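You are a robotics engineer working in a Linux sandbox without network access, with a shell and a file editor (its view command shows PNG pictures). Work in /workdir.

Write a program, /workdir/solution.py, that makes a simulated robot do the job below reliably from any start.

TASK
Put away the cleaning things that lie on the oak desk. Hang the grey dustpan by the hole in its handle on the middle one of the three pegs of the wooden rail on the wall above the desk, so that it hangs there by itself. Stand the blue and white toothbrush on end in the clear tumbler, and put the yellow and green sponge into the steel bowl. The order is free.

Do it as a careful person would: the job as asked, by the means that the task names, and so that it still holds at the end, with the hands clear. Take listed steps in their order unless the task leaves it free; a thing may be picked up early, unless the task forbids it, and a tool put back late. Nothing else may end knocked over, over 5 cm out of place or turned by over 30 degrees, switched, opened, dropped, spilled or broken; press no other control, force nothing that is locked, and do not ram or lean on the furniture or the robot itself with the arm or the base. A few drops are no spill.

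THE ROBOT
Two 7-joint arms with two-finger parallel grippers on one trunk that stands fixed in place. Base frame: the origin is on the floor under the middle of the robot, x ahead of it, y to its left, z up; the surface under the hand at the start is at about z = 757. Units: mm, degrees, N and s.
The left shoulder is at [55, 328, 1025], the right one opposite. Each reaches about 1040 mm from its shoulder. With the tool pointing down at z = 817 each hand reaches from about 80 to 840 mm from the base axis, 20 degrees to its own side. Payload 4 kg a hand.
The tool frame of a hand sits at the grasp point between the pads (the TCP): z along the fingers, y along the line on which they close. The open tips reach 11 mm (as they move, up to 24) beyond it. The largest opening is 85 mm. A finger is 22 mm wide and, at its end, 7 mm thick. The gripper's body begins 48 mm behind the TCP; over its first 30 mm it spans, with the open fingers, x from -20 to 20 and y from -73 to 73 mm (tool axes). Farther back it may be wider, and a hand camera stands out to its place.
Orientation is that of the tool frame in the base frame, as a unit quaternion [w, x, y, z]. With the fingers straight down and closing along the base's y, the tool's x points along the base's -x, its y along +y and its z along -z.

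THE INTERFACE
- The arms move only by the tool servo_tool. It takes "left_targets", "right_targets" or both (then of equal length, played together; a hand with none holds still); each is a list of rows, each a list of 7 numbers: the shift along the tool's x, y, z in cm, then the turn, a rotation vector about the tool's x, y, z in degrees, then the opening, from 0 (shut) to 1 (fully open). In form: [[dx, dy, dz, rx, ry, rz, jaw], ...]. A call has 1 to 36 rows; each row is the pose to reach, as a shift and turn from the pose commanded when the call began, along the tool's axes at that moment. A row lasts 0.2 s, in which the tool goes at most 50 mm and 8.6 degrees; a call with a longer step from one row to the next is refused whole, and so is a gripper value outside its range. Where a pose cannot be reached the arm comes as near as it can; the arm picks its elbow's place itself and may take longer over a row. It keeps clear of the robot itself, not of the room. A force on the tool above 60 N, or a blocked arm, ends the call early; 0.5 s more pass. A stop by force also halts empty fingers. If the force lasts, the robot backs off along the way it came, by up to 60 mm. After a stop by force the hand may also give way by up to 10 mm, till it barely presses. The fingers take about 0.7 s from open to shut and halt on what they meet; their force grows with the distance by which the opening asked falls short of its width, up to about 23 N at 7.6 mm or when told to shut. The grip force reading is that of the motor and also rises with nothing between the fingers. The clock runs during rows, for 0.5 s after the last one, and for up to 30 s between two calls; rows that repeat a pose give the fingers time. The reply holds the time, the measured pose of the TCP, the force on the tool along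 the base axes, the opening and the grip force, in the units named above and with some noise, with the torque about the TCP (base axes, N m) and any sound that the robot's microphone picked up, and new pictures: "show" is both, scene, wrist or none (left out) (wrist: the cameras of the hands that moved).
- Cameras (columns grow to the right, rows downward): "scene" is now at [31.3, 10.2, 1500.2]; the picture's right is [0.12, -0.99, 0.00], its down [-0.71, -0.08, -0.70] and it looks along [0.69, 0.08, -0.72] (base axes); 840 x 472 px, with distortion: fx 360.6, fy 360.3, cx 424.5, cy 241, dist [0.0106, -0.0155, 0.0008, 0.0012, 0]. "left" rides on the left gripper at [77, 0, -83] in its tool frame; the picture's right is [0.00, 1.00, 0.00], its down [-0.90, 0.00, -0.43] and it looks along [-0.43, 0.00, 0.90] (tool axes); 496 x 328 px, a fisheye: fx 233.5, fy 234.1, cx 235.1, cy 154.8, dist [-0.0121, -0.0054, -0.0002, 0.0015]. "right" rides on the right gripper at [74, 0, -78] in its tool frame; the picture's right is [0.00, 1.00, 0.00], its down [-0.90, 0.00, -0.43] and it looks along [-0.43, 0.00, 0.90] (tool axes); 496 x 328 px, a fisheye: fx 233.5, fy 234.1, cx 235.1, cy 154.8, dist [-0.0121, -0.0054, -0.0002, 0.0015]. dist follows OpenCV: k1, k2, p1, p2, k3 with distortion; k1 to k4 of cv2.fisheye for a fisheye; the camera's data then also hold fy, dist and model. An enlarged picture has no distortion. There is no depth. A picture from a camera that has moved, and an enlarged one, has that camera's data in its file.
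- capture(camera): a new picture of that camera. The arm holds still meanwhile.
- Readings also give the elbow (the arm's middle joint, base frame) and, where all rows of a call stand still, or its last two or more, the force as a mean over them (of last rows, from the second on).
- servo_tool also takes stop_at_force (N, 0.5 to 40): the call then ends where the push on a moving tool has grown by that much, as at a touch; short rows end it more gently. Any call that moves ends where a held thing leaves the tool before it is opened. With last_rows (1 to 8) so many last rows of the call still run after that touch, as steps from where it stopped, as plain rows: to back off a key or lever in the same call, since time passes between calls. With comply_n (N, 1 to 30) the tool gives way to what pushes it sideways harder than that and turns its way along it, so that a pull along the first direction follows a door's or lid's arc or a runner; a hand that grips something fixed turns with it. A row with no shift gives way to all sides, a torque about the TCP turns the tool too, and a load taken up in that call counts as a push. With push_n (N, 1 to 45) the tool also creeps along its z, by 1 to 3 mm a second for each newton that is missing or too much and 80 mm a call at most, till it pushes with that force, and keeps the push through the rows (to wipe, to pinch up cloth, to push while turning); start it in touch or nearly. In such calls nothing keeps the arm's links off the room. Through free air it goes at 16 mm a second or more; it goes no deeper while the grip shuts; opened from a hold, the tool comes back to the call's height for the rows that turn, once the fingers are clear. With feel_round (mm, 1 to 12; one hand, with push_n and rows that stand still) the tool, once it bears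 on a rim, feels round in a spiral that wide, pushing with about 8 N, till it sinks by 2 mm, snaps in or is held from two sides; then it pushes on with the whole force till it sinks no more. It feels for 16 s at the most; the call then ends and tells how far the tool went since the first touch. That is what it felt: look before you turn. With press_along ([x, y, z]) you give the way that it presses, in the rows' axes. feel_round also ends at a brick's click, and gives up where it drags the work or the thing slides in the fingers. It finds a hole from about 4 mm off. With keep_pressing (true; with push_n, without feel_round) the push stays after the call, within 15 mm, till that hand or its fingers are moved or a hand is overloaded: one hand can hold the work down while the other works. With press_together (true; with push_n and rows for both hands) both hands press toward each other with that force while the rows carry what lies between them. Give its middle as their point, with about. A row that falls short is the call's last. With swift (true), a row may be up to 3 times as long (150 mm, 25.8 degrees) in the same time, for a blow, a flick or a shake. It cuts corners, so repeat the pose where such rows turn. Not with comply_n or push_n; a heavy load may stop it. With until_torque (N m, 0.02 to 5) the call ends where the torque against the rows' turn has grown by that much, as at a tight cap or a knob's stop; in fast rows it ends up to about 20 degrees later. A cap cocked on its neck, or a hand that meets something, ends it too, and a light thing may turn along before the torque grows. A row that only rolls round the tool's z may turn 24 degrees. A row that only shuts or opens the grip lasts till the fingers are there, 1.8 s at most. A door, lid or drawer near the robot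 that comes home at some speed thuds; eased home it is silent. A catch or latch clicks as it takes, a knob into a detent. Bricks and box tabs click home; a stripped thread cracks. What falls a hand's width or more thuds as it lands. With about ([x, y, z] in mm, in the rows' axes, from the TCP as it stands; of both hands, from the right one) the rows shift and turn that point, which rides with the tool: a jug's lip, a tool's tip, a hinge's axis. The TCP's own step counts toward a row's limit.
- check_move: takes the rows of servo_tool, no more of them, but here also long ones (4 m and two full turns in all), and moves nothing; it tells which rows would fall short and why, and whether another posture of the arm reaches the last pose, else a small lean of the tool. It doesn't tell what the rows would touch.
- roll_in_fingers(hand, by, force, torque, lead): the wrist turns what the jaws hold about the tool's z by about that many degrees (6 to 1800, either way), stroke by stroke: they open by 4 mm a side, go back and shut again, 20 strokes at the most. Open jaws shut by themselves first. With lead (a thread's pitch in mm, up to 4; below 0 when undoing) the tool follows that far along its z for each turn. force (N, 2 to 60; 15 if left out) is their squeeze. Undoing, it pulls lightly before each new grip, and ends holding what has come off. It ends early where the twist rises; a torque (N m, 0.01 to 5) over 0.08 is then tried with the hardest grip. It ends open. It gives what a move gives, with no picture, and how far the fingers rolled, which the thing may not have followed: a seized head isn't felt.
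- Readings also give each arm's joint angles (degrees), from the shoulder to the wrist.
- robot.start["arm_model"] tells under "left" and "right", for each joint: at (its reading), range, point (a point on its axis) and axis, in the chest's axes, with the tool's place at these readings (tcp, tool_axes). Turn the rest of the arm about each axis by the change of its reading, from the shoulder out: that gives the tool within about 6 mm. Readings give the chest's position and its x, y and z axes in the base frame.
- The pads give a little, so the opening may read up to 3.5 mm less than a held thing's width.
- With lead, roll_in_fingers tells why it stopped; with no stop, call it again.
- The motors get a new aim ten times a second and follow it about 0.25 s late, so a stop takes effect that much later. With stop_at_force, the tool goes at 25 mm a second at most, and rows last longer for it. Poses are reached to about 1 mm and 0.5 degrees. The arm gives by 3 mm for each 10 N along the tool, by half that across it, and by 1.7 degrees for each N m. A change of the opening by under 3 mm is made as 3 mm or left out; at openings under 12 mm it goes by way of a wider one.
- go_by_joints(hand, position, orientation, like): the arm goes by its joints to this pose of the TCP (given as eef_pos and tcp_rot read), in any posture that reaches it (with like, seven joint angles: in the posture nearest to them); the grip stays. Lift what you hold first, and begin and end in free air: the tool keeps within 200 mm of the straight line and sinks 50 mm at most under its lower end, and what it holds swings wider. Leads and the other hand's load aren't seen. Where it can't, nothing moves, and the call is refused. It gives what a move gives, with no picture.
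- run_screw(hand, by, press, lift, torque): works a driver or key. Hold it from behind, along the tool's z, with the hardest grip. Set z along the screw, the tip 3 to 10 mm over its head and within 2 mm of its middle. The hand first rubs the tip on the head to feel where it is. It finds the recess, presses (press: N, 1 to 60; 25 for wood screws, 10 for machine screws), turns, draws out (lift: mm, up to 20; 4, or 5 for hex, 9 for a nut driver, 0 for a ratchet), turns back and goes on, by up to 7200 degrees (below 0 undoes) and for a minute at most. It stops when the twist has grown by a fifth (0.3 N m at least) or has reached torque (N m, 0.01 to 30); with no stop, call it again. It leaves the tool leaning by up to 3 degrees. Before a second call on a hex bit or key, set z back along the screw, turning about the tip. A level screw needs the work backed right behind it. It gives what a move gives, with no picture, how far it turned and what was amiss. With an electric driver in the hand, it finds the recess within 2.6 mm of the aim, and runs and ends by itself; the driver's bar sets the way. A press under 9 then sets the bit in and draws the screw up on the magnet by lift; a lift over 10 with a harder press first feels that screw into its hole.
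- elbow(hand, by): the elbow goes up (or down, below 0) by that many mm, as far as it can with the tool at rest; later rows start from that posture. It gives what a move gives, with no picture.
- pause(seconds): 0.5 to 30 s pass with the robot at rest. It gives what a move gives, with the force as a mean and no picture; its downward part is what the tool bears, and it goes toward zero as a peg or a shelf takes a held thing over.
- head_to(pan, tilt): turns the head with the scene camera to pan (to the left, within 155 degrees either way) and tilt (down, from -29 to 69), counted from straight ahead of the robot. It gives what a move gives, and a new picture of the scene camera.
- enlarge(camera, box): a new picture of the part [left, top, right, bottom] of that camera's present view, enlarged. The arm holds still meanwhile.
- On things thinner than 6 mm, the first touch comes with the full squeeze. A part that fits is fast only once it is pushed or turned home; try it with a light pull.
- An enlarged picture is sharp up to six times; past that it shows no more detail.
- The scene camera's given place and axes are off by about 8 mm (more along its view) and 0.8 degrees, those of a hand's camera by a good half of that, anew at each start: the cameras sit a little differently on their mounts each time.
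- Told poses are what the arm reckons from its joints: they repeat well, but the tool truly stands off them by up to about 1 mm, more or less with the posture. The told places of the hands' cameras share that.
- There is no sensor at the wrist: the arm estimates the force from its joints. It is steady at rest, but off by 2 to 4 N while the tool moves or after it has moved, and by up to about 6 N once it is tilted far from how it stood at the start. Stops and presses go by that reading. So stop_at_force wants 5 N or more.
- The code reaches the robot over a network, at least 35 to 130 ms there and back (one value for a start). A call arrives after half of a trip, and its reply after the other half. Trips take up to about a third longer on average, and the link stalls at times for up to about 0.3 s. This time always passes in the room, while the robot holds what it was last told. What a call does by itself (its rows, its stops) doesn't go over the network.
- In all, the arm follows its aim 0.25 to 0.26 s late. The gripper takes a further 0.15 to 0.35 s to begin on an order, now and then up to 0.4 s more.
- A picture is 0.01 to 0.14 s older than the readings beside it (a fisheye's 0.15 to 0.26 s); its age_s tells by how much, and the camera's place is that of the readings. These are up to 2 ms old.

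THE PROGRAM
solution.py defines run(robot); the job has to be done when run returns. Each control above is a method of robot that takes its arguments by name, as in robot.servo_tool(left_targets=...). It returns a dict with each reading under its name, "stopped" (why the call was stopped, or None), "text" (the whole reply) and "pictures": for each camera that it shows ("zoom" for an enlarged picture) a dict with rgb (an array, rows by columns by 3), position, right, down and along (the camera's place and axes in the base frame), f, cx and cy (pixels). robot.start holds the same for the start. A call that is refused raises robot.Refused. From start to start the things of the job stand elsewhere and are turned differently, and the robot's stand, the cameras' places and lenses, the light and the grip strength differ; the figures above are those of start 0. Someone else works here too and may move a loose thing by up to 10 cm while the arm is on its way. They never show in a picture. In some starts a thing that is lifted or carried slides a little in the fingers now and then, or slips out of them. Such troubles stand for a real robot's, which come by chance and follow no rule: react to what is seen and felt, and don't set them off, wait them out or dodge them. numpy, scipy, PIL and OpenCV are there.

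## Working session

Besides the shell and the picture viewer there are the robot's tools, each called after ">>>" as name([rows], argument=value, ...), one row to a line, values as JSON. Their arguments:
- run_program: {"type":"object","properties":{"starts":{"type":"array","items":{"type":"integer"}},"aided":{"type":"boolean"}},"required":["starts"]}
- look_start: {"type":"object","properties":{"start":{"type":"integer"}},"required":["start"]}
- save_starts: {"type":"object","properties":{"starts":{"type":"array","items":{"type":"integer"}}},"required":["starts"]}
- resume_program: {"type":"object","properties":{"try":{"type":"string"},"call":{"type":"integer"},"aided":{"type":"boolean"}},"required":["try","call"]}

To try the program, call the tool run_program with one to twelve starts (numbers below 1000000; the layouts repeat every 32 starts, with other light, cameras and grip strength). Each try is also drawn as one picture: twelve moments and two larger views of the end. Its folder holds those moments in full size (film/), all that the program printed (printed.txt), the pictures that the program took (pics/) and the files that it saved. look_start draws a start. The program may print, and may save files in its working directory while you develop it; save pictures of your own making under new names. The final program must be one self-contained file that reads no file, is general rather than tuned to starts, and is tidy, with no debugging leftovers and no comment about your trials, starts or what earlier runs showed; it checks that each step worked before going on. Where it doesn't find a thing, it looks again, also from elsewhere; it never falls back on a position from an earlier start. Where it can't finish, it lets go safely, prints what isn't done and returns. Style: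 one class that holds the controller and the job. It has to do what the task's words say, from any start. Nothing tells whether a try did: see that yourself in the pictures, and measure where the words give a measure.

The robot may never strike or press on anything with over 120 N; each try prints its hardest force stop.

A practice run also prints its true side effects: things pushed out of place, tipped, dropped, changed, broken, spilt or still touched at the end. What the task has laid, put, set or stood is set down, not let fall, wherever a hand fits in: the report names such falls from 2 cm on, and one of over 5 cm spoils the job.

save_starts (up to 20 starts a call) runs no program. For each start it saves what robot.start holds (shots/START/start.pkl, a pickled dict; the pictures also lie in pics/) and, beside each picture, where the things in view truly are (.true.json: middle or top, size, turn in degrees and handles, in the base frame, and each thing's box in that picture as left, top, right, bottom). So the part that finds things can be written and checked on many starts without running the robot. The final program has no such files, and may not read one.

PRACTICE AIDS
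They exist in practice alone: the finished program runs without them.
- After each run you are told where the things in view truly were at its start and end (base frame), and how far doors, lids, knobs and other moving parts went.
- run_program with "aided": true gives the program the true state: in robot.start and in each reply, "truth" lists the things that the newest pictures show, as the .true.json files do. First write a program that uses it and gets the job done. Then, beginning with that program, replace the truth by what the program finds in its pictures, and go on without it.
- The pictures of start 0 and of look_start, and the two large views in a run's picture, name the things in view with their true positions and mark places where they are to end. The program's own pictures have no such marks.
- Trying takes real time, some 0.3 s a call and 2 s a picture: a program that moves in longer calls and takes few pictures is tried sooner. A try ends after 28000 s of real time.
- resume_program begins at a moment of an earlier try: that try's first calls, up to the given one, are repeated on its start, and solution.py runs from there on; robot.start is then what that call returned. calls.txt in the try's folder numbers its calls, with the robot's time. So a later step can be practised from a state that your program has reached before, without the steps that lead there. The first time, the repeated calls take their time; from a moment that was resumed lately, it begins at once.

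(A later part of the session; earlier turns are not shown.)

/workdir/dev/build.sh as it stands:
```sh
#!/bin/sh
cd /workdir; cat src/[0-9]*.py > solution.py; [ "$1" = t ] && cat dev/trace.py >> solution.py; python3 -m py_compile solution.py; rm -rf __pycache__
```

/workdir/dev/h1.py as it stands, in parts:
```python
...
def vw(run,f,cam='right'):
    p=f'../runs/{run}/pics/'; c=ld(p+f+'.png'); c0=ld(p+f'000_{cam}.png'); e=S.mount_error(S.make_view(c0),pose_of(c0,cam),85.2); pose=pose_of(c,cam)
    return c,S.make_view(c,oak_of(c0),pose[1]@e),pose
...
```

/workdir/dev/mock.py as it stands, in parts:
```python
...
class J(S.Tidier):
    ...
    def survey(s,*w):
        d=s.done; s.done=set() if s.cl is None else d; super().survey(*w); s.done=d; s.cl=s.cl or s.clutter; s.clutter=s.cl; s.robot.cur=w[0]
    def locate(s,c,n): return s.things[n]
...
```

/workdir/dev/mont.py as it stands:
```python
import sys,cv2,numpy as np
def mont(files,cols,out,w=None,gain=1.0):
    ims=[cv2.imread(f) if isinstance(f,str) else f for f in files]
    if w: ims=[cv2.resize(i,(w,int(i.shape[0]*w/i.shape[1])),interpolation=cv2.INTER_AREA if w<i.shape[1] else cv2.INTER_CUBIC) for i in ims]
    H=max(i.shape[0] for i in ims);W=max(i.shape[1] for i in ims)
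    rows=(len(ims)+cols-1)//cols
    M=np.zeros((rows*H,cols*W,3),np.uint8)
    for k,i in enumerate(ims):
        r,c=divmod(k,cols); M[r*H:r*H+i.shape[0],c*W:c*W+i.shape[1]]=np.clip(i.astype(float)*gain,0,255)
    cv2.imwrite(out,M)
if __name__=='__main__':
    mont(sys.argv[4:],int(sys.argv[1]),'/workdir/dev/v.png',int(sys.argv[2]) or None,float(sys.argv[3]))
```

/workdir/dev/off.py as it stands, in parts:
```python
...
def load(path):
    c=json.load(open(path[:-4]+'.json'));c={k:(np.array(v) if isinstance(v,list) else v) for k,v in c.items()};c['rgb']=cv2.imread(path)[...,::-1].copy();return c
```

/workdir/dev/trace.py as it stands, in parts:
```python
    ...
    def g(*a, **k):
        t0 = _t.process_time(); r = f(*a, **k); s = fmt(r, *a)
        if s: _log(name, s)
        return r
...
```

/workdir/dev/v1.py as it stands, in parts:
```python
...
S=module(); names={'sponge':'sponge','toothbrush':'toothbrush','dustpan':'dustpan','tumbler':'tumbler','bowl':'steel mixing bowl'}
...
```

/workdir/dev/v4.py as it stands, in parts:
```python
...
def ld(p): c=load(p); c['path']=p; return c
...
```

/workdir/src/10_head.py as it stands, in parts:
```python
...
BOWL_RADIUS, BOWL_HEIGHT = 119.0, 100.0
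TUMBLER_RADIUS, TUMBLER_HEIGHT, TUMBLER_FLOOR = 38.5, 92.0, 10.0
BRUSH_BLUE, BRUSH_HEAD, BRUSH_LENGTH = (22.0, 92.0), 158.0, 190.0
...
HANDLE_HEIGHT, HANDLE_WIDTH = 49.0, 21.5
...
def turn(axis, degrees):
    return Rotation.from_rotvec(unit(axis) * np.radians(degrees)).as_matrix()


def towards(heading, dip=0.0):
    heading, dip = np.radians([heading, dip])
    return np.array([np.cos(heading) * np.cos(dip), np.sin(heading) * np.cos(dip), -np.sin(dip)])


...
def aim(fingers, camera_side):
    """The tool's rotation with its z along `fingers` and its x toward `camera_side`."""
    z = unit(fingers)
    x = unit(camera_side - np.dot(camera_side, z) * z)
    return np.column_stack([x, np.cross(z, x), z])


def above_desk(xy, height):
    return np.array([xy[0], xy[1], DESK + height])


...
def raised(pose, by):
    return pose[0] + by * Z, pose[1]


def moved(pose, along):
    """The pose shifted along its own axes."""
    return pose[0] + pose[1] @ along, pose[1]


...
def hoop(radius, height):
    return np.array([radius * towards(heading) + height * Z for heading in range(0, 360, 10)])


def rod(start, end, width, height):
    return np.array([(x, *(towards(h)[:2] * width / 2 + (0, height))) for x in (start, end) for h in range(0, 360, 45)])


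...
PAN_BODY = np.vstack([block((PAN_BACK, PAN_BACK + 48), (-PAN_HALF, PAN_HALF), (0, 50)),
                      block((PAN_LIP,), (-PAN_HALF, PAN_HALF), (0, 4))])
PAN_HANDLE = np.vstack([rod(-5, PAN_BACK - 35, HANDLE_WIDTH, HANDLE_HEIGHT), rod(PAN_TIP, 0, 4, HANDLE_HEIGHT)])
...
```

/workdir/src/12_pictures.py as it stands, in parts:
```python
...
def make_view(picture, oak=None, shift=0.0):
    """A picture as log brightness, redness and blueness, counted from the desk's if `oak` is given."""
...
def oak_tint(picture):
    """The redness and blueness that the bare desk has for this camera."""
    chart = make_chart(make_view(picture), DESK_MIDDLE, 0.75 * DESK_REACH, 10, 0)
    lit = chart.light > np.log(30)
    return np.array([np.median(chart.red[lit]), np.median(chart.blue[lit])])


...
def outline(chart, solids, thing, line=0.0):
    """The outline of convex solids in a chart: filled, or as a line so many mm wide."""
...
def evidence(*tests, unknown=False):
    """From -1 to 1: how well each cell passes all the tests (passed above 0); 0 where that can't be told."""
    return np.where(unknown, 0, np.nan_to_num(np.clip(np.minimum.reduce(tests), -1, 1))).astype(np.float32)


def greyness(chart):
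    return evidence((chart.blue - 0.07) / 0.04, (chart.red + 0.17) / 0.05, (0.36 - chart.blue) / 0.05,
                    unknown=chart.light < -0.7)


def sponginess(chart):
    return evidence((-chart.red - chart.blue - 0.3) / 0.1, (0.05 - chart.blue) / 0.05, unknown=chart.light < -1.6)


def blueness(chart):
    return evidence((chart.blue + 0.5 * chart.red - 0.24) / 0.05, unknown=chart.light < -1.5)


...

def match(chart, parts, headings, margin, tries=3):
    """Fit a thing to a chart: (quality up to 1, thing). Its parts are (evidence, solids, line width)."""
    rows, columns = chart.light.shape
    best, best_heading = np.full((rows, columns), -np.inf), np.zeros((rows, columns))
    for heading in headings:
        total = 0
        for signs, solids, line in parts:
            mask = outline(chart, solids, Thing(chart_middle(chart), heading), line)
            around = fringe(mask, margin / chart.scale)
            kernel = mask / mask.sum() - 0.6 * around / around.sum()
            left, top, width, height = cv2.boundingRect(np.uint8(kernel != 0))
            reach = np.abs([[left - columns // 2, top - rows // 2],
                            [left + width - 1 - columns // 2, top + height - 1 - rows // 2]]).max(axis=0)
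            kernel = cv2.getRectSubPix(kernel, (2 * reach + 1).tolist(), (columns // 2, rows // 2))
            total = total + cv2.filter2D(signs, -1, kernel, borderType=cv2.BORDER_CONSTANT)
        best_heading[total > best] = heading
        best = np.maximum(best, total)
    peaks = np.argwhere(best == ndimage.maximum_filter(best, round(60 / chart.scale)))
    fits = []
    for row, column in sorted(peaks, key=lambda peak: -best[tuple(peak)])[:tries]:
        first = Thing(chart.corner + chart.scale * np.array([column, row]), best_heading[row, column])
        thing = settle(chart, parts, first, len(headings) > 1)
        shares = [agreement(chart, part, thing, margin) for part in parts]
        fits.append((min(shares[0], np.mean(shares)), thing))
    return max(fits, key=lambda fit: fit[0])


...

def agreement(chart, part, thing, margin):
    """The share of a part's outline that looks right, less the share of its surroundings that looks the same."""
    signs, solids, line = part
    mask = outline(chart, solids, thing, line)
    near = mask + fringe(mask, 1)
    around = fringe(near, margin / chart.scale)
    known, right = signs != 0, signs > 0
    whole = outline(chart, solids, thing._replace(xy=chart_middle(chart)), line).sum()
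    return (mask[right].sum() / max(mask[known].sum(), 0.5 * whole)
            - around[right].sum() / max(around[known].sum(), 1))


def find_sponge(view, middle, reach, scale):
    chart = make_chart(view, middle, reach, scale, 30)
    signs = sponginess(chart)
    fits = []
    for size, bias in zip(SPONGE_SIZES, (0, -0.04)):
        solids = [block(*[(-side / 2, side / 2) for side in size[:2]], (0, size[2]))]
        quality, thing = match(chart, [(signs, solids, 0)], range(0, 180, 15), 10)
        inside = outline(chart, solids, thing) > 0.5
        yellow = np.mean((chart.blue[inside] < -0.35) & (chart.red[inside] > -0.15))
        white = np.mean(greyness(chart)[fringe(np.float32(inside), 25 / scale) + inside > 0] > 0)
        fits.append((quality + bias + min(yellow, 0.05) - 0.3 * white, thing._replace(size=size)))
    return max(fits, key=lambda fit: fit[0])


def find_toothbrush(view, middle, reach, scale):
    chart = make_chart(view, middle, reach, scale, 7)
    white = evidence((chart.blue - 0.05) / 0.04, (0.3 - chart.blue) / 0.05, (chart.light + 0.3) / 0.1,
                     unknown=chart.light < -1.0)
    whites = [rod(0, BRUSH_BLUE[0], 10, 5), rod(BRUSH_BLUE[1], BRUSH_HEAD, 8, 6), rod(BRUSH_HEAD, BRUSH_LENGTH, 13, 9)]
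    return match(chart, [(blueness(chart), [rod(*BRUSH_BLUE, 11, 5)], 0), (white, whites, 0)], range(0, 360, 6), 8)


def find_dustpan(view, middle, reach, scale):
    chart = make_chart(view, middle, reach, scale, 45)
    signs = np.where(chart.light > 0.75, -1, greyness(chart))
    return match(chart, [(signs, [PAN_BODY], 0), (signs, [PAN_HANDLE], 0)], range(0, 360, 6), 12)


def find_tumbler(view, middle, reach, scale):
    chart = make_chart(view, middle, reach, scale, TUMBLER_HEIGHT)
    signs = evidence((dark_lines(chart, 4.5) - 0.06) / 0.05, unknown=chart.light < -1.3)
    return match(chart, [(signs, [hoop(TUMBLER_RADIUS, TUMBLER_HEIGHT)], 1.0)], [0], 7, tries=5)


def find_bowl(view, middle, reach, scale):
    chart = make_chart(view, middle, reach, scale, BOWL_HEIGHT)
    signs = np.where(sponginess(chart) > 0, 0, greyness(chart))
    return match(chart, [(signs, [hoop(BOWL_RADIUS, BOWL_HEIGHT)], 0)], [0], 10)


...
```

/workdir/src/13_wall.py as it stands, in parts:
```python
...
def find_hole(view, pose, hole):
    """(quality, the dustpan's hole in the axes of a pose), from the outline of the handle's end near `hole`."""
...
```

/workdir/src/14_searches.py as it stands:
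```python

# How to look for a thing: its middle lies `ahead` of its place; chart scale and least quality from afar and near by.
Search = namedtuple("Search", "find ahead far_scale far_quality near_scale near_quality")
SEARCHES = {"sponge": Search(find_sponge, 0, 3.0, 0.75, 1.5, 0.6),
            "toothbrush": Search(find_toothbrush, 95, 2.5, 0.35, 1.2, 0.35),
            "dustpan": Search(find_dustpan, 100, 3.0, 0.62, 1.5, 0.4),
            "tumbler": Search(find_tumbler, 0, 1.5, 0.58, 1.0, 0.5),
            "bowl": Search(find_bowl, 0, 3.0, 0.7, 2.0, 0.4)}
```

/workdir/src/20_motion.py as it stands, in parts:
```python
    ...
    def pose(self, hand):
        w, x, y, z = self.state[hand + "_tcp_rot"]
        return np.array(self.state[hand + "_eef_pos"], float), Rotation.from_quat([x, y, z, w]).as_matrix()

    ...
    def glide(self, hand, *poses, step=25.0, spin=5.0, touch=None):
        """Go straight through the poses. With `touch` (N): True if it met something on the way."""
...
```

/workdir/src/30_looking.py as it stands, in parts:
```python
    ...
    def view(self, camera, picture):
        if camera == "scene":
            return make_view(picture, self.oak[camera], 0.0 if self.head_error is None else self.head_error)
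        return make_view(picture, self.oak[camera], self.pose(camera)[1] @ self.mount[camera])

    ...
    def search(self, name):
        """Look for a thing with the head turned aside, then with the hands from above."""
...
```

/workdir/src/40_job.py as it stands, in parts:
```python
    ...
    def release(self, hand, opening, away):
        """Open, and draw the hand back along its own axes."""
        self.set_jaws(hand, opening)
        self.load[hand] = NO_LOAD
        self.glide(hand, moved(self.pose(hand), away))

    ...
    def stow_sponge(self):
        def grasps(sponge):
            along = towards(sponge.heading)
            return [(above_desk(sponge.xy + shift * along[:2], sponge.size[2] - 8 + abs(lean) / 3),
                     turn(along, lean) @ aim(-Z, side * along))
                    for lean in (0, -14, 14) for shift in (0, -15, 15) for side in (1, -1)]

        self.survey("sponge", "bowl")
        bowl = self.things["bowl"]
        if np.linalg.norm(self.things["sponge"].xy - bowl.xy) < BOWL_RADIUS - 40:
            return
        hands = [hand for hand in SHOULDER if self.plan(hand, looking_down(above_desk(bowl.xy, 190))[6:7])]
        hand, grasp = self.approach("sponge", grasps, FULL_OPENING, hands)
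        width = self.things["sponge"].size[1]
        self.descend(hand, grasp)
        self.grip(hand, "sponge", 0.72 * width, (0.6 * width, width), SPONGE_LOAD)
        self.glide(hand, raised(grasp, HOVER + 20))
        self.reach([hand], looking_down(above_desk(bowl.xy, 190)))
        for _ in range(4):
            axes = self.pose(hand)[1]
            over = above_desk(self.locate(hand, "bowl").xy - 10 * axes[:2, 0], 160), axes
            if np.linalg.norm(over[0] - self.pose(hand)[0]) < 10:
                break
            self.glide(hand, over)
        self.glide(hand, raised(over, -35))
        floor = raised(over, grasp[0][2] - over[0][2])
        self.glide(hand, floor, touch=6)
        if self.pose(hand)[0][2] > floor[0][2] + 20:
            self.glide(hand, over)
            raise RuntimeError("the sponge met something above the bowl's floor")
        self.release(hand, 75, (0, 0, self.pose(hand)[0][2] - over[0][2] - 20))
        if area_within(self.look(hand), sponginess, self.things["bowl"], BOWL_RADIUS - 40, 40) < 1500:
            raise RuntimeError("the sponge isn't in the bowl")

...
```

```bash
cd /workdir && python3 - <<'E'
p='src/12_pictures.py'; s=open(p).read()
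s=s.replace('''def match(chart, parts, headings, margin, tries=3):
    """Fit a thing to a chart: (quality up to 1, thing). Its parts are (evidence, solids, line width)."""''','''def best_fit(fits):
    return max(fits, key=lambda fit: fit[0])


def match(chart, parts, headings, margin, tries=3):
    """A few fits of a thing to a chart: (quality up to 1, thing). Its parts are (evidence, solids, line width)."""''')
s=s.replace('''        fits.append((min(shares[0], np.mean(shares)), thing))
    return max(fits, key=lambda fit: fit[0])''','''        fits.append((min(shares[0], np.mean(shares)), thing))
    return fits''')
s=s.replace("quality, thing = match(chart, [(signs, solids, 0)], range(0, 180, 15), 10)","quality, thing = best_fit(match(chart, [(signs, solids, 0)], range(0, 180, 15), 10))")
s=s.replace('''thing._replace(size=size)))
    return max(fits, key=lambda fit: fit[0])''','''thing._replace(size=size)))
    return best_fit(fits)''')
s=s.replace('''    return match(chart, [(blueness(chart), [rod(*BRUSH_BLUE, 11, 5)], 0), (white, whites, 0)], range(0, 360, 6), 8)''','''    parts = [(blueness(chart), [rod(*BRUSH_BLUE, 11, 5)], 0), (white, whites, 0)]
    return best_fit(match(chart, parts, range(0, 360, 6), 8))''')
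s=s.replace('''    return match(chart, [(signs, [PAN_BODY], 0), (signs, [PAN_HANDLE], 0)], range(0, 360, 6), 12)''','''    quality, pan = best_fit(match(chart, [(signs, [PAN_BODY], 0), (signs, [PAN_HANDLE], 0)], range(0, 360, 6), 12))
    end = above_desk(pan.xy, HANDLE_HEIGHT), aim(-Z, -towards(pan.heading))
    if np.linalg.norm(view.eye - end[0]) < 250:
        sharpness, hole = find_hole(view, end, np.zeros(3))
        if sharpness > 0.25:
            pan = pan._replace(xy=moved(end, hole)[0][:2])
    return quality, pan''')
s=s.replace("return match(chart, [(signs, [hoop(TUMBLER_RADIUS, TUMBLER_HEIGHT)], 1.0)], [0], 7, tries=5)","return best_fit(match(chart, [(signs, [hoop(TUMBLER_RADIUS, TUMBLER_HEIGHT)], 1.0)], [0], 7, tries=5))")
s=s.replace('''    return match(chart, [(signs, [hoop(BOWL_RADIUS, BOWL_HEIGHT)], 0)], [0], 10)''','''    rim = [hoop(BOWL_RADIUS, BOWL_HEIGHT)]
    fits = []
    for _, bowl in match(chart, [(signs, rim, 0)], [0], 10):
        middle_left_out = np.where(outline(chart, [hoop(BOWL_RADIUS - 15, BOWL_HEIGHT)], bowl) > 0, 0, signs)
        fits.append((agreement(chart, (middle_left_out, rim, 0), bowl, 10, seen=0.1), bowl))
    return best_fit(fits)''')
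s=s.replace("def agreement(chart, part, thing, margin):","def agreement(chart, part, thing, margin, seen=0.5):").replace("0.5 * whole)","seen * whole)")
open(p,'w').write(s)
p='src/13_wall.py'; s=open(p).read()
s=s.replace("return max(fits, key=lambda fit: fit[0])","return best_fit(fits)")
open(p,'w').write(s)
p='src/40_job.py'; s=open(p).read()
s=s.replace('''            return [(above_desk(sponge.xy + shift * along[:2], sponge.size[2] - 8 + abs(lean) / 3),
                     turn(along, lean) @ aim(-Z, side * along))
                    for lean in (0, -14, 14) for shift in (0, -15, 15) for side in (1, -1)]''','''            return [(above_desk(sponge.xy - side * shift * along[:2], sponge.size[2] - 8 + abs(lean) / 3),
                     turn(along, lean) @ aim(-Z, side * along))
                    for lean in (0, -14, 14) for shift in (8, 20) for side in (1, -1)]''')
s=s.replace('''            over = above_desk(self.locate(hand, "bowl").xy - 10 * axes[:2, 0], 160), axes
            if np.linalg.norm(over[0] - self.pose(hand)[0]) < 10:
                break
            self.glide(hand, over)
        self.glide(hand, raised(over, -35))''','''            over = above_desk(self.locate(hand, "bowl").xy - 9 * axes[:2, 0], 190), axes
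            if np.linalg.norm(over[0] - self.pose(hand)[0]) < 25:
                break
            self.glide(hand, over)
        self.glide(hand, raised(over, -25), raised(over, -70))''')
s=s.replace("self.release(hand, 75, (0, 0, self.pose(hand)[0][2] - over[0][2] - 20))","self.release(hand, 75, (0, 0, -150))")
open(p,'w').write(s)
E
cd dev; cat > b1.py <<'E'
from v4 import *
def all_fits(v,m,r,sc):
    out=[]; g=S.find_bowl.__globals__; old=g['best_fit']; g['best_fit']=lambda f:f; f=S.find_bowl(v,m,r,sc); g['best_fit']=old
    return ' | '.join('%.2f %s'%(q,t.xy.round()) for q,t in f)
for k in range(0,32,3):
    c=load(f'../shots/{k}/pics/000_scene.png'); print(k,all_fits(S.make_view(c,S.oak_tint(c)),S.DESK_MIDDLE,S.DESK_REACH,3))
for run in ('012_start7','012_start6'):
    fs=sorted(glob.glob(f'../runs/{run}/pics/*scene.png')); oak=S.oak_tint(ld(fs[0]))
    for f in (fs[1],fs[6],fs[7]): print(f[-14:],all_fits(S.make_view(ld(f),oak),S.DESK_MIDDLE,S.DESK_REACH,3))
from h1 import vw
for run,xy in (('012_start7',(350,-330.)),('012_start6',(400,-230.))):
    for f in sorted(glob.glob(f'../runs/{run}/pics/*right.png'))[3:6]:
        c,v,p=vw(run,os.path.basename(f)[:-4]); print(f[-14:],p[0],all_fits(v,np.array(xy),np.full(2,200.),2))
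for f in sorted(glob.glob(f'../runs/012_start6/pics/*left.png')+glob.glob(f'../runs/012_start6/pics/*right.png')):
    n=os.path.basename(f)[:-4]; c,v,p=vw('012_start6',n,n[4:])
    if abs(p[0][2]-865)<5: print(n,p[0],S.find_dustpan(v,p[0][:2]+[25,0],np.full(2,250.),1.5))
E
python3 b1.py
```

```text
0 0.91 [ 352. -241.] | 0.43 [617. 172.] | 0.50 [680. 516.]
3 0.92 [ 446. -226.] | 0.44 [644. 180.] | 0.40 [701. 526.]
6 0.94 [ 395. -226.] | 0.43 [650. 190.] | 0.40 [713. 538.]
9 0.87 [ 407. -238.] | 0.43 [659. 180.] | 0.44 [716. 526.]
12 0.92 [ 408. -182.] | 0.39 [656. 234.] | 0.44 [713. 580.]
15 0.94 [ 401. -228.] | 0.40 [644. 184.] | 0.38 [698. 528.]
18 0.90 [ 358. -223.] | 0.39 [602. 186.] | 0.43 [653. 532.]
21 0.94 [ 340. -186.] | 0.41 [599. 216.] | 0.49 [668. 558.]
24 0.90 [ 416. -283.] | 0.38 [626. 136.] | 0.34 [674. 480.]
27 0.93 [ 398. -280.] | 0.42 [644. 136.] | 0.41 [698. 484.]
30 0.75 [ 356. -254.] | 0.36 [584. 142.] | 0.29 [638. 490.]
/004_scene.png 0.93 [ 352. -348.] | 0.41 [599.  76.] | 0.24 [650. 432.]
/053_scene.png 0.42 [599.  76.] | 0.23 [650. 432.] | 0.18 [322. 617.]
/055_scene.png 0.41 [599.  78.] | 0.22 [648. 432.] | 0.16 [324. 617.]
/004_scene.png 0.95 [ 395. -228.] | 0.44 [647. 186.] | 0.32 [707. 540.]
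/049_scene.png 0.45 [647. 186.] | 0.32 [707. 540.] | 0.77 [ 395. -228.]
/101_scene.png 0.33 [707. 540.] | 0.79 [ 395. -228.] | 0.18 [ 318. -535.]
/029_right.png [ 345.9 -331.7  947.4] 0.73 [ 348. -329.] | 0.09 [ 249. -273.] | -0.19 [ 209. -411.]
/031_right.png [ 340.3 -337.5  916.7] 0.63 [ 348. -329.] | -0.08 [ 268. -285.] | 0.12 [ 485. -582.]
/037_right.png [ 338.5 -336.3  936.9] 0.17 [ 171. -254.] | 0.25 [ 232. -502.] | -0.04 [ 189. -471.]
/025_right.png [ 392.5 -234.7  947.3] 0.64 [ 396. -231.] | 0.14 [ 317. -252.] | 0.14 [ 317. -252.]
/027_right.png [ 400.3 -221.3  917.4] 0.50 [ 390. -237.] | 0.00 [ 315. -262.] | 0.01 [ 245. -209.]
/033_right.png [ 394.6 -228.4  937.6] 0.20 [ 207. -202.] | 0.20 [ 207. -202.] | 0.19 [ 207. -200.]
052_left [613.4 200.  865. ] (np.float32(0.8235809), Thing(xy=array([533.6, 200.6]), heading=np.float64(0.0), size=None))
070_right [546.3 140.  864.6] (np.float32(0.7808472), Thing(xy=array([474.8, 140.3]), heading=np.float64(0.0), size=None))
```

```bash
cd /workdir && python3 - <<'E'
p='src/12_pictures.py'; s=open(p).read()
s=s.replace("signs = np.where(sponginess(chart) > 0, 0, greyness(chart))","signs = np.maximum(greyness(chart), evidence((-chart.red - 0.12) / 0.05))")
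open(p,'w').write(s)
p='src/14_searches.py'; s=open(p).read()
s=s.replace("Search(find_bowl, 0, 3.0, 0.7, 2.0, 0.4)","Search(find_bowl, 0, 3.0, 0.62, 2.0, 0.4)")
open(p,'w').write(s)
E
cd dev; python3 b1.py | cut -c1-120 | head -23
```

```text
0 0.90 [ 352. -241.] | 0.43 [617. 172.] | 0.50 [680. 516.]
3 0.92 [ 446. -226.] | 0.44 [644. 180.] | 0.40 [701. 526.]
6 0.92 [ 395. -226.] | 0.43 [650. 190.] | 0.40 [713. 538.]
9 0.86 [ 407. -238.] | 0.43 [659. 180.] | 0.43 [716. 526.]
12 0.91 [ 408. -182.] | 0.39 [656. 234.] | 0.44 [713. 580.]
15 0.92 [ 401. -228.] | 0.40 [644. 184.] | 0.38 [698. 528.]
18 0.90 [ 358. -223.] | 0.39 [602. 186.] | 0.42 [653. 532.]
21 0.93 [ 340. -186.] | 0.41 [599. 216.] | 0.49 [668. 558.]
24 0.88 [ 416. -283.] | 0.38 [626. 136.] | 0.33 [674. 480.]
27 0.92 [ 398. -280.] | 0.42 [644. 136.] | 0.41 [698. 484.]
30 0.75 [ 356. -254.] | 0.36 [584. 142.] | 0.29 [638. 490.]
/004_scene.png 0.93 [ 352. -348.] | 0.41 [599.  76.] | 0.24 [650. 432.]
/053_scene.png 0.42 [599.  76.] | 0.23 [650. 432.] | 0.54 [ 356. -350.]
/055_scene.png 0.41 [599.  78.] | 0.22 [648. 432.] | 0.53 [ 356. -350.]
/004_scene.png 0.94 [ 395. -228.] | 0.44 [647. 186.] | 0.32 [707. 540.]
/049_scene.png 0.45 [647. 186.] | 0.32 [707. 540.] | 0.76 [ 395. -228.]
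/101_scene.png 0.33 [707. 540.] | 0.78 [ 395. -228.] | 0.09 [ 318. -517.]
/029_right.png [ 345.9 -331.7  947.4] 0.50 [ 345. -333.] | 0.21 [ 276. -409.] | 0.34 [ 339. -335.]
/031_right.png [ 340.3 -337.5  916.7] 0.14 [ 329. -337.] | 0.17 [ 282. -409.] | 0.14 [ 329. -337.]
/037_right.png [ 338.5 -336.3  936.9] 0.27 [ 232. -498.] | 0.17 [ 171. -254.] | 0.06 [ 278. -468.]
/025_right.png [ 392.5 -234.7  947.3] 0.49 [ 396. -229.] | 0.18 [ 460. -127.] | 0.49 [ 396. -229.]
/027_right.png [ 400.3 -221.3  917.4] 0.41 [ 395. -230.] | 0.41 [ 395. -230.] | 0.41 [ 395. -230.]
/033_right.png [ 394.6 -228.4  937.6] 0.20 [ 207. -202.] | 0.60 [ 394. -234.] | 0.20 [ 207. -202.]
```

```bash
cd /workdir && python3 - <<'E'
p='src/12_pictures.py'; s=open(p).read()
s=s.replace("signs = np.maximum(greyness(chart), evidence((-chart.red - 0.12) / 0.05))","signs = np.where(sponginess(chart) > 0, 0, greyness(chart))")
open(p,'w').write(s)
p='src/40_job.py'; s=open(p).read()
s=s.replace('''        self.survey("sponge", "bowl")
        bowl''','''        self.survey("sponge")
        if "bowl" not in self.things:
            self.search("bowl")
        bowl''')
open(p,'w').write(s)
E
dev/build.sh t
```

```text
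(no output)
```

>>> run_program(starts=[2,26,12,16])

```text
start 2: the program ran to its end; ended at 210 s after 100 calls; force stops 0; side effects: none; picture: runs/013_start2/film.png
truly, at the start (base frame, mm): dustpan middle [642.0, 200.0, 789.0], turned 0.0 degrees; middle peg top [932.0, -150.0, 1226.0], turned -90.0 degrees; toothbrush middle [384.0, 370.0, 765.0], turned -106.0 degrees; tumbler middle [397.0, -41.0, 803.0], turned -75.0 degrees; sponge middle [392.0, 125.0, 773.0]; steel mixing bowl middle [350.0, -230.0, 807.0], turned -90.0 degrees; surface spray bottle trigger middle [437.0, -401.0, 982.0], turned to -0.0 degrees (shut 0.0, open 20.0); surface spray bottle middle [450.0, -435.0, 892.0], turned -70.0 degrees; soap dispenser pump middle [299.0, -425.0, 915.0], slid to -0.0 (shut 0.0, open 13.0); tail comb middle [295.0, 430.0, 759.0], turned -82.0 degrees; hair dryer plug middle [750.0, -538.0, 897.0], turned -180.0 degrees; soap dispenser middle [290.0, -430.0, 825.0], turned -150.0 degrees; comb middle [280.0, 180.0, 759.0], turned -96.0 degrees
truly, at the end (base frame, mm): dustpan middle [920.0, -150.0, 1064.0], turned -179.0 degrees; middle peg top [932.0, -150.0, 1226.0], turned -90.0 degrees; toothbrush middle [382.0, -61.0, 847.0], turned -119.0 degrees; tumbler middle [397.0, -41.0, 803.0], turned -75.0 degrees; sponge middle [347.0, -229.0, 778.0]; steel mixing bowl middle [350.0, -230.0, 807.0], turned -90.0 degrees; surface spray bottle trigger middle [437.0, -401.0, 982.0], turned to -0.0 degrees (shut 0.0, open 20.0); soap dispenser pump middle [299.0, -425.0, 915.0], slid to -0.0 (shut 0.0, open 13.0); surface spray bottle middle [450.0, -435.0, 892.0], turned -70.0 degrees; soap dispenser middle [290.0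, -430.0, 825.0], turned -150.0 degrees; tail comb middle [295.0, 430.0, 759.0], turned -82.0 degrees
truly, parts that move: surface spray bottle trigger turns from 0 (shut) to 20 (open) degrees: -0 at the start, -0 to -0 on the way, -0 at the end; soap dispenser pump slides from 0 (shut) to 13 (open) mm: -0 at the start, -0 to -0 on the way, -0 at the end; hair dryer switch slides from 0 (shut) to 20 (open) mm: -0 at the start, -0 to -0 on the way, -0 at the end
 12.6 tumbl h 0.85 [397.  -42.8] 0.0
 18.8 tumbl H 0.81 [391.5 -22.8] 0.0
 30.6 spong h 1.01 [395.9 126.9] 8.1
 36.2 grip r [388.8 126.2 784.1] w44.9 f8
 42.5 bowl h 0.93 [ 350.  -229.5] 0.0
 48.9 release r [ 341.5 -229.2  788.3] w 44.9
 52.7 area 6789
 54.4 rail 0.95 [ 966.4 -146.1 1220.2]
 59.3 rail 0.96 [ 966.6 -149.  1221.1]
 65.3 tip [ 899.9 -149.6 1228.8] 0.04
 83.1 hole 0.32 [-4.6  0.3  5.7]
 83.1 dustp h 0.82 [484.3 199.3] 0.0
 91.5 grip l [560.1 199.5 805.3] w21.6 f45
 94.0 release l [540.4 159.4 805.5] w 21.6
113.0 hole 0.33 [-1.2  0.3  3.7]
113.0 dustp h 0.84 [463.8 160.3] 0.0
121.8 grip r [539.3 159.7 804.7] w21.6 f44
121.8 hole 0.42 [75.8  0.8 -0.3]
138.9 hole 0.99 [76.9 -0.5 -0. ]
140.8   peg err [ 0.8  0.3 -0.4] False [0.4, 0.2, -2.8]
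144.0   peg err [-0.7 -0.1  0.4] False [-1.1, 0.0, -3.9]
144.0 hole 0.98 [76.7 -0.4  0.1]
145.5 release r [ 925.  -149.6 1147. ] w 21.6
151.4 hole 0.99 [77.9 -0.4  3.4]
169.0 tooth h 0.86 [408.2 456.9] -105.9
180.5 grip l [377.3 345.8 782.3] w10.3 f46
189.8 tumbl H 0.74 [396.8 -42.5] 0.0
195.8 release l [392.9 -48.  888.6] w 10.3
210.4 area 605
210.4 area 670
All three things are put away.

start 26: the program ran to its end; ended at 222 s after 100 calls; force stops 0; side effects: none; picture: runs/013_start26/film.png
truly, at the start (base frame, mm): dustpan middle [692.0, 150.0, 789.0], turned 0.0 degrees; middle peg top [982.0, -200.0, 1226.0], turned -90.0 degrees; toothbrush middle [467.0, 237.0, 765.0], turned 111.0 degrees; tumbler middle [445.0, -49.0, 803.0], turned 121.0 degrees; sponge middle [438.0, 64.0, 773.0]; steel mixing bowl middle [400.0, -280.0, 807.0], turned -90.0 degrees; surface spray bottle trigger middle [487.0, -451.0, 982.0], turned to -0.0 degrees (shut 0.0, open 20.0); soap dispenser pump middle [349.0, -475.0, 915.0], slid to -0.0 (shut 0.0, open 13.0); surface spray bottle middle [500.0, -485.0, 892.0], turned -70.0 degrees; soap dispenser middle [340.0, -480.0, 825.0], turned -150.0 degrees; tail comb middle [345.0, 380.0, 759.0], turned -82.0 degrees; comb middle [330.0, 130.0, 759.0], turned -96.0 degrees; nail brush middle [340.0, -70.0, 774.0], turned -78.0 degrees
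truly, at the end (base frame, mm): dustpan middle [974.0, -200.0, 1064.0], turned -178.0 degrees; middle peg top [982.0, -200.0, 1226.0], turned -90.0 degrees; toothbrush middle [432.0, -28.0, 847.0], turned 124.0 degrees; tumbler middle [445.0, -49.0, 803.0], turned 121.0 degrees; sponge middle [397.0, -275.0, 779.0]; steel mixing bowl middle [400.0, -280.0, 807.0], turned -90.0 degrees; surface spray bottle trigger middle [487.0, -451.0, 982.0], turned to -0.0 degrees (shut 0.0, open 20.0); soap dispenser pump middle [349.0, -475.0, 915.0], slid to -0.0 (shut 0.0, open 13.0); surface spray bottle middle [500.0, -485.0, 892.0], turned -70.0 degrees; soap dispenser middle [340.0, -480.0, 825.0], turned -150.0 degrees; tail comb middle [345.0, 380.0, 759.0], turned -82.0 degrees; nail brush middle [340.0, -70.0, 774.0], turned -78.0 degrees
truly, parts that move: surface spray bottle trigger turns from 0 (shut) to 20 (open) degrees: -0 at the start, -0 to -0 on the way, -0 at the end; soap dispenser pump slides from 0 (shut) to 13 (open) mm: -0 at the start, -0 to -0 on the way, -0 at the end; hair dryer switch slides from 0 (shut) to 20 (open) mm: -0 at the start, -0 to -0 on the way, -0 at the end
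 16.9 tumbl h 0.69 [448.5 -50.8] 0.0
 22.1 tumbl H 0.74 [445.  -50.8] 0.0
 33.5 spong h 0.99 [442.3  65.8] 9.8
 38.9 grip r [434.2  65.3 787.6] w44.8 f7
 45.3 bowl h 0.80 [ 401. -278.] 0.0
 51.6 release r [ 392.3 -276.8  793.2] w 44.8
 55.5 area 6774
 57.1 rail 0.84 [ 995.1 -194.9 1231.5]
 62.0 rail 0.97 [1016.7 -197.9 1222.1]
 68.1 tip [ 949.7 -200.8 1227.5] 0.02
 79.0 bowl H 0.66 [ 407.  -287.5] 0.0
 96.9 hole 0.31 [-0.2  0.9  6.2]
 96.9 dustp h 0.83 [534.7 148.9] 0.0
105.3 grip l [610.9 148.9 804.9] w21.7 f45
108.6 release l [570.6 109.  805.6] w 21.7
127.8 hole 0.32 [-3.2  0.4  0.7]
127.8 dustp h 0.80 [495.1 108.3] 0.0
136.1 grip r [571.6 107.8 804.9] w21.7 f45
136.1 hole 0.43 [77.   1.   0.2]
153.4 hole 0.48 [65.4  0.8  6.2]
155.2 hole 0.86 [64.7 -0.1 -9.1]
157.2   peg err [-0.4  0.9  0.1] False [1.9, 0.7, -1.6]
160.5   peg err [ 0.   0.  -0.4] False [-0.6, -1.0, -1.7]
160.5 hole 0.99 [62.2 -0.5 -6.5]
162.0 release r [ 974.8 -200.7 1158.6] w 21.7
167.9 hole 0.99 [64.6 -1.5 -3.7]
174.7 bowl H 0.64 [ 407. -289.] 0.0
181.7 tooth h 0.84 [500.  151.5] 110.8
193.0 grip r [458.9 259.1 782.2] w10.4 f45
202.9 tumbl H 0.71 [448.8 -50.5] 0.0
209.0 release r [445.2 -45.6 889.2] w 10.4
221.6 area 486
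221.6 area 515
All three things are put away.

start 12: the program ran to its end; ended at 328 s after 134 calls; force stops 0; side effects: none; picture: runs/013_start12/film.png
truly, at the start (base frame, mm): dustpan middle [692.0, 250.0, 789.0], turned 0.0 degrees; toothbrush middle [435.0, 521.0, 765.0], turned 123.0 degrees; tumbler middle [546.0, 47.0, 803.0], turned 32.0 degrees; sponge middle [439.0, 172.0, 773.0]; steel mixing bowl middle [400.0, -180.0, 807.0], turned -90.0 degrees; surface spray bottle trigger middle [487.0, -351.0, 982.0], turned to -0.0 degrees (shut 0.0, open 20.0); soap dispenser pump middle [349.0, -375.0, 915.0], slid to -0.0 (shut 0.0, open 13.0); surface spray bottle middle [500.0, -385.0, 892.0], turned -70.0 degrees; soap dispenser middle [340.0, -380.0, 825.0], turned -150.0 degrees; tail comb middle [345.0, 480.0, 759.0], turned -82.0 degrees; comb middle [330.0, 230.0, 759.0], turned -96.0 degrees
truly, at the end (base frame, mm): dustpan middle [969.0, -100.0, 1064.0], turned 180.0 degrees; middle peg top [982.0, -100.0, 1226.0], turned -90.0 degrees; toothbrush middle [555.0, 23.0, 847.0], turned -76.0 degrees; tumbler middle [546.0, 47.0, 803.0], turned 32.0 degrees; sponge middle [400.0, -179.0, 777.0]; steel mixing bowl middle [400.0, -180.0, 807.0], turned -90.0 degrees; surface spray bottle trigger middle [487.0, -351.0, 982.0], turned to -0.0 degrees (shut 0.0, open 20.0); soap dispenser pump middle [349.0, -375.0, 915.0], slid to -0.0 (shut 0.0, open 13.0); surface spray bottle middle [500.0, -385.0, 892.0], turned -70.0 degrees; soap dispenser middle [340.0, -380.0, 825.0], turned -150.0 degrees; tail comb middle [345.0, 480.0, 759.0], turned -82.0 degrees; comb middle [330.0, 230.0, 759.0], turned -96.0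 degrees
truly, parts that move: surface spray bottle trigger turns from 0 (shut) to 20 (open) degrees: -0 at the start, -0 to -0 on the way, -0 at the end; soap dispenser pump slides from 0 (shut) to 13 (open) mm: -0 at the start, -0 to -0 on the way, -0 at the end; hair dryer switch slides from 0 (shut) to 20 (open) mm: -0 at the start, -0 to -0 on the way, -0 at the end
 14.6 tumbl h 0.84 [548.5  42.8] 0.0
 18.8 tumbl H 0.75 [559.   47.2] 0.0
 27.5 spong h 0.99 [440.5 173.8] 40.3
 33.0 grip l [435.1 167.6 783.5] w45.6 f8
 39.3 bowl h 0.85 [ 400.5 -178. ] 0.0
 45.9 release l [ 392.1 -178.7  788. ] w 46.0
 49.6 area 7077
 51.2 rail 0.93 [ 991.3 -102.8 1237.5]
 66.2 rail 0.97 [1016.   -99.4 1225.1]
 72.3 tip [ 949.  -101.5 1229.5] 0.02
 82.4 bowl H 0.43 [644.  225.5] 0.0
 95.1 hole 0.33 [-0.3 -0.9  1.8]
 95.1 dustp h 0.82 [533.3 249.1] 0.0
102.8 grip l [609.  248.4 805. ] w22.1 f20
110.8 release l [448.8 228.3 805.2] w 21.6
129.0 hole 0.32 [0.1 0.5 0.6]
129.0 dustp h 0.83 [443.4 245.4] 0.0
hang_dustpan: no hand can get at the dustpan
135.2 after trouble
136.3 bowl H 0.44 [563.  222.5] 0.0
151.6 tooth h 0.86 [483.9 443.8] 122.8
162.4 grip l [422.4 540.7 783. ] w10.3 f20
174.7 tumbl H 0.47 [548.   42.8] 0.0
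stand_toothbrush: the tumbler isn't where it was
196.3 after trouble
197.4 bowl H 0.43 [563.  222.5] 0.0
206.0 hole 0.34 [-4.3  0.4  3.5]
206.0 dustp h 0.82 [441.3 246.9] 0.0
214.7 grip l [517.3 247.2 805.7] w22.1 f19
217.9 release l [457.1 227.  805.7] w 21.6
228.8 hole 0.32 [-11.8   0.6   4.5]
228.8 dustp h 0.77 [381.1 225.3] 0.0
236.6 grip r [456.3 225.  805.6] w22.1 f20
236.6 hole 0.42 [74.6 -0.1  0.3]
254.3 hole 0.92 [74.6  0.5 -1. ]
256.2   peg err [ 0.5 -0.5 -0.1] False [-0.2, 1.3, -1.5]
259.6   peg err [-1.1  0.5 -0.5] False [-2.6, -0.4, -1.3]
259.6 hole 0.96 [75.2  0.4 -0.5]
261.0 release r [ 972.7 -101.1 1149.9] w 21.6
266.8 hole 0.95 [77.  -0.   1.5]
277.5 bowl H 0.33 [698.  579.5] 0.0
283.6 tooth h 0.86 [484.9 442.6] 123.2
294.5 grip l [422.2 539.3 782.7] w10.8 f19
306.7 tumbl H 0.67 [548.8  43. ] 0.0
312.8 release l [550.1  35.2 886.3] w 10.3
327.5 area 937
327.5 area 973
All three things are put away.

start 16: the program ran to its end; ended at 273 s after 124 calls; force stops 0; side effects: none; picture: runs/013_start16/film.png
truly, at the start (base frame, mm): dustpan middle [642.0, 200.0, 789.0], turned 0.0 degrees; middle peg top [932.0, -150.0, 1226.0], turned -90.0 degrees; toothbrush middle [433.0, 200.0, 765.0], turned 85.0 degrees; tumbler middle [528.0, 6.0, 803.0], turned -174.0 degrees; sponge middle [370.0, 120.0, 773.0]; steel mixing bowl middle [309.0, -238.0, 807.0], turned 179.0 degrees; surface spray bottle trigger middle [437.0, -401.0, 982.0], turned to -0.0 degrees (shut 0.0, open 20.0); soap dispenser pump middle [299.0, -425.0, 915.0], slid to -0.0 (shut 0.0, open 13.0); surface spray bottle middle [450.0, -435.0, 892.0], turned -70.0 degrees; soap dispenser middle [290.0, -430.0, 825.0], turned -150.0 degrees; tail comb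 middle [295.0, 430.0, 759.0], turned -82.0 degrees; comb middle [280.0, 180.0, 759.0], turned -96.0 degrees
truly, at the end (base frame, mm): dustpan middle [922.0, -150.0, 1064.0], turned 179.0 degrees; middle peg top [932.0, -150.0, 1226.0], turned -90.0 degrees; toothbrush middle [520.0, 30.0, 847.0], turned 103.0 degrees; tumbler middle [528.0, 6.0, 803.0], turned -174.0 degrees; sponge middle [306.0, -238.0, 778.0]; steel mixing bowl middle [309.0, -238.0, 807.0], turned 179.0 degrees; surface spray bottle trigger middle [437.0, -401.0, 982.0], turned to -0.0 degrees (shut 0.0, open 20.0); soap dispenser pump middle [299.0, -425.0, 915.0], slid to -0.0 (shut 0.0, open 13.0); surface spray bottle middle [450.0, -435.0, 892.0], turned -70.0 degrees; soap dispenser middle [290.0, -430.0, 825.0], turned -150.0 degrees; tail comb middle [295.0, 430.0, 759.0], turned -82.0 degrees
truly, parts that move: surface spray bottle trigger turns from 0 (shut) to 20 (open) degrees: -0 at the start, -0 to -0 on the way, -0 at the end; soap dispenser pump slides from 0 (shut) to 13 (open) mm: -0 at the start, -0 to -0 on the way, -0 at the end; hair dryer switch slides from 0 (shut) to 20 (open) mm: -0 at the start, -0 to -0 on the way, -0 at the end
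 15.3 tumbl h 0.86 [529.5   4.8] 0.0
 18.9 tumbl H 0.80 [507.   20.2] 0.0
 20.2 dustp H 0.71 [467. 197.] 0.0
 28.1 spong h 1.00 [372.5 117.5] 91.3
 34.2 grip r [372.3 126.  786.8] w44.4 f7
 40.5 bowl h 0.37 [ 296.  -248.5] 0.0
stow_sponge: the bowl isn't where it was
 59.3 after trouble
 60.7 rail 0.90 [ 979.3 -145.3 1207.2]
 71.2 rail 0.96 [ 967.5 -149.4 1222.2]
 76.7 tip [ 899.6 -148.9 1228.5] 0.08
 87.5 dustp H 0.69 [467. 197.] 0.0
104.1 hole 0.36 [-3.3  1.2  4.8]
104.1 dustp h 0.82 [483.8 201.7] 0.0
106.7 hole 0.34 [-1.6  1.   4.7]
106.7 dustp h 0.82 [483.2 201.7] 0.0
115.3 grip l [559.3 201.4 805. ] w22.0 f32
119.3 release l [479.3 201.8 805.7] w 21.6
137.2 hole 0.33 [-1.1 -0.2  2.9]
137.2 dustp h 0.83 [404.4 201.7] 0.0
145.2 grip r [480.1 201.8 805.2] w22.0 f32
145.2 hole 0.42 [75.7 -0.6  0.7]
164.7 hole 0.50 [63.6 -0.7 13.2]
166.5 hole 0.98 [62.9 -1.1  4.4]
168.4   peg err [ 0.7 -0.6 -0.3] False [-1.2, 3.2, -1.2]
171.6   peg err [-0.5  1.2  0.3] False [-0.8, 1.0, -0.1]
171.6 hole 0.98 [63.1 -1.5  4.6]
173.7 release r [ 924.9 -150.6 1160.9] w 22.0
179.5 hole 0.97 [64.2 -1.1  6.7]
195.5 tooth h 0.84 [425.  108.2] 85.4
207.2 grip r [433.9 222.4 782.5] w10.3 f32
217.7 tumbl H 0.76 [529.5   5.2] 0.0
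223.7 release r [527.1  12.1 889.7] w 9.9
237.7 area 467
237.7 area 613
247.1 spong h 0.97 [377.  123.5] 88.3
252.5 grip r [377.8 116.4 783.6] w44.9 f8
258.7 bowl h 0.79 [ 308.5 -236. ] 0.0
265.2 release r [ 301.5 -239.8  787.6] w 44.9
268.8 area 6538
All three things are put away.
```

```bash
cd /workdir && cat > dev/at.py <<'E'
import sys,re,glob
def at(run,t,cam):
    # picture of a camera taken nearest to time t
    best=None
    for l in open(f'/workdir/runs/{run}/calls.txt'):
        m=re.match(r'\s*(\d+)\D+?([\d.]+) ?s',l)
        if m:
            f=f'/workdir/runs/{run}/pics/{int(m[1]):03d}_{cam}.png'
            if glob.glob(f) and (best is None or abs(float(m[2])-t)<best[0]): best=(abs(float(m[2])-t),f)
    return best and best[1]
E
head -5 runs/013_start16/calls.txt | cut -c1-200; ls runs/013_start16/pics/*.png | xargs -n1 basename | tr '\n' ' '; grep -n capture runs/013_start16/calls.txt | head; grep -n "capture.*scene" runs/013_start12/calls.txt
```

```text
1 3.1 s go_by_joints
2 9.0 s go_by_joints
3 10.3 s head_to
4 15.3 s go_by_joints
5 15.4 s capture
000_left.png 000_right.png 000_scene.png 004_scene.png 007_right.png 009_scene.png 010_scene.png 011_scene.png 015_right.png 024_right.png 036_scene.png 041_right.png 044_zoom.png 048_zoom.png 053_scene.png 056_left.png 058_left.png 075_right.png 081_zoom.png 087_zoom.png 089_zoom.png 093_zoom.png 099_zoom.png 102_scene.png 105_right.png 117_scene.png 126_right.png 128_scene.png 129_scene.png 134_right.png 142_right.png 148_right.png 5:5 15.4 s capture
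8:8 19.0 s capture
12:12 28.1 s capture
19:19 40.6 s capture
31:31 71.3 s capture
43:43 104.2 s capture
45:45 106.7 s capture
58:58 137.3 s capture
84:84 195.6 s capture
94:94 217.8 s capture
```

```bash
cd /workdir && cat > dev/at.py <<'E'
import json,glob,os
def at(run,t,cam):
    # pictures are numbered apart from calls: pair them in order
    kinds={'capture':None,'head_to':None,'enlarge':None}
    ts=[float(l.split()[1]) for l in open(f'/workdir/runs/{run}/calls.txt') if l.split()[3] in kinds]
    fs=[f for f in sorted(glob.glob(f'/workdir/runs/{run}/pics/*.png')) if not os.path.basename(f).startswith('000')]
    assert len(ts)==len(fs),(len(ts),len(fs))
    return min(((abs(a-t),f) for a,f in zip(ts,fs) if f.endswith(cam+'.png')))[1]
E
cd dev; python3 - <<'E'
from at import at
from mont import mont
import cv2
fs=[at('013_start16',40.5,'right'),at('013_start16',258.7,'right'),at('012_start6',38.6,'right'),at('013_start2',42.5,'right')]
print(fs)
ims=[cv2.imread(f) for f in fs]+[cv2.imread(at('013_start12',t,'scene'))[130:330,280:580] for t in (174.7,306.7)]
mont(ims,3,'v.png',600,1.3)
E
```

```text
['/workdir/runs/013_start16/pics/024_right.png', '/workdir/runs/013_start16/pics/142_right.png', '/workdir/runs/012_start6/pics/025_right.png', '/workdir/runs/013_start2/pics/026_right.png']
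```

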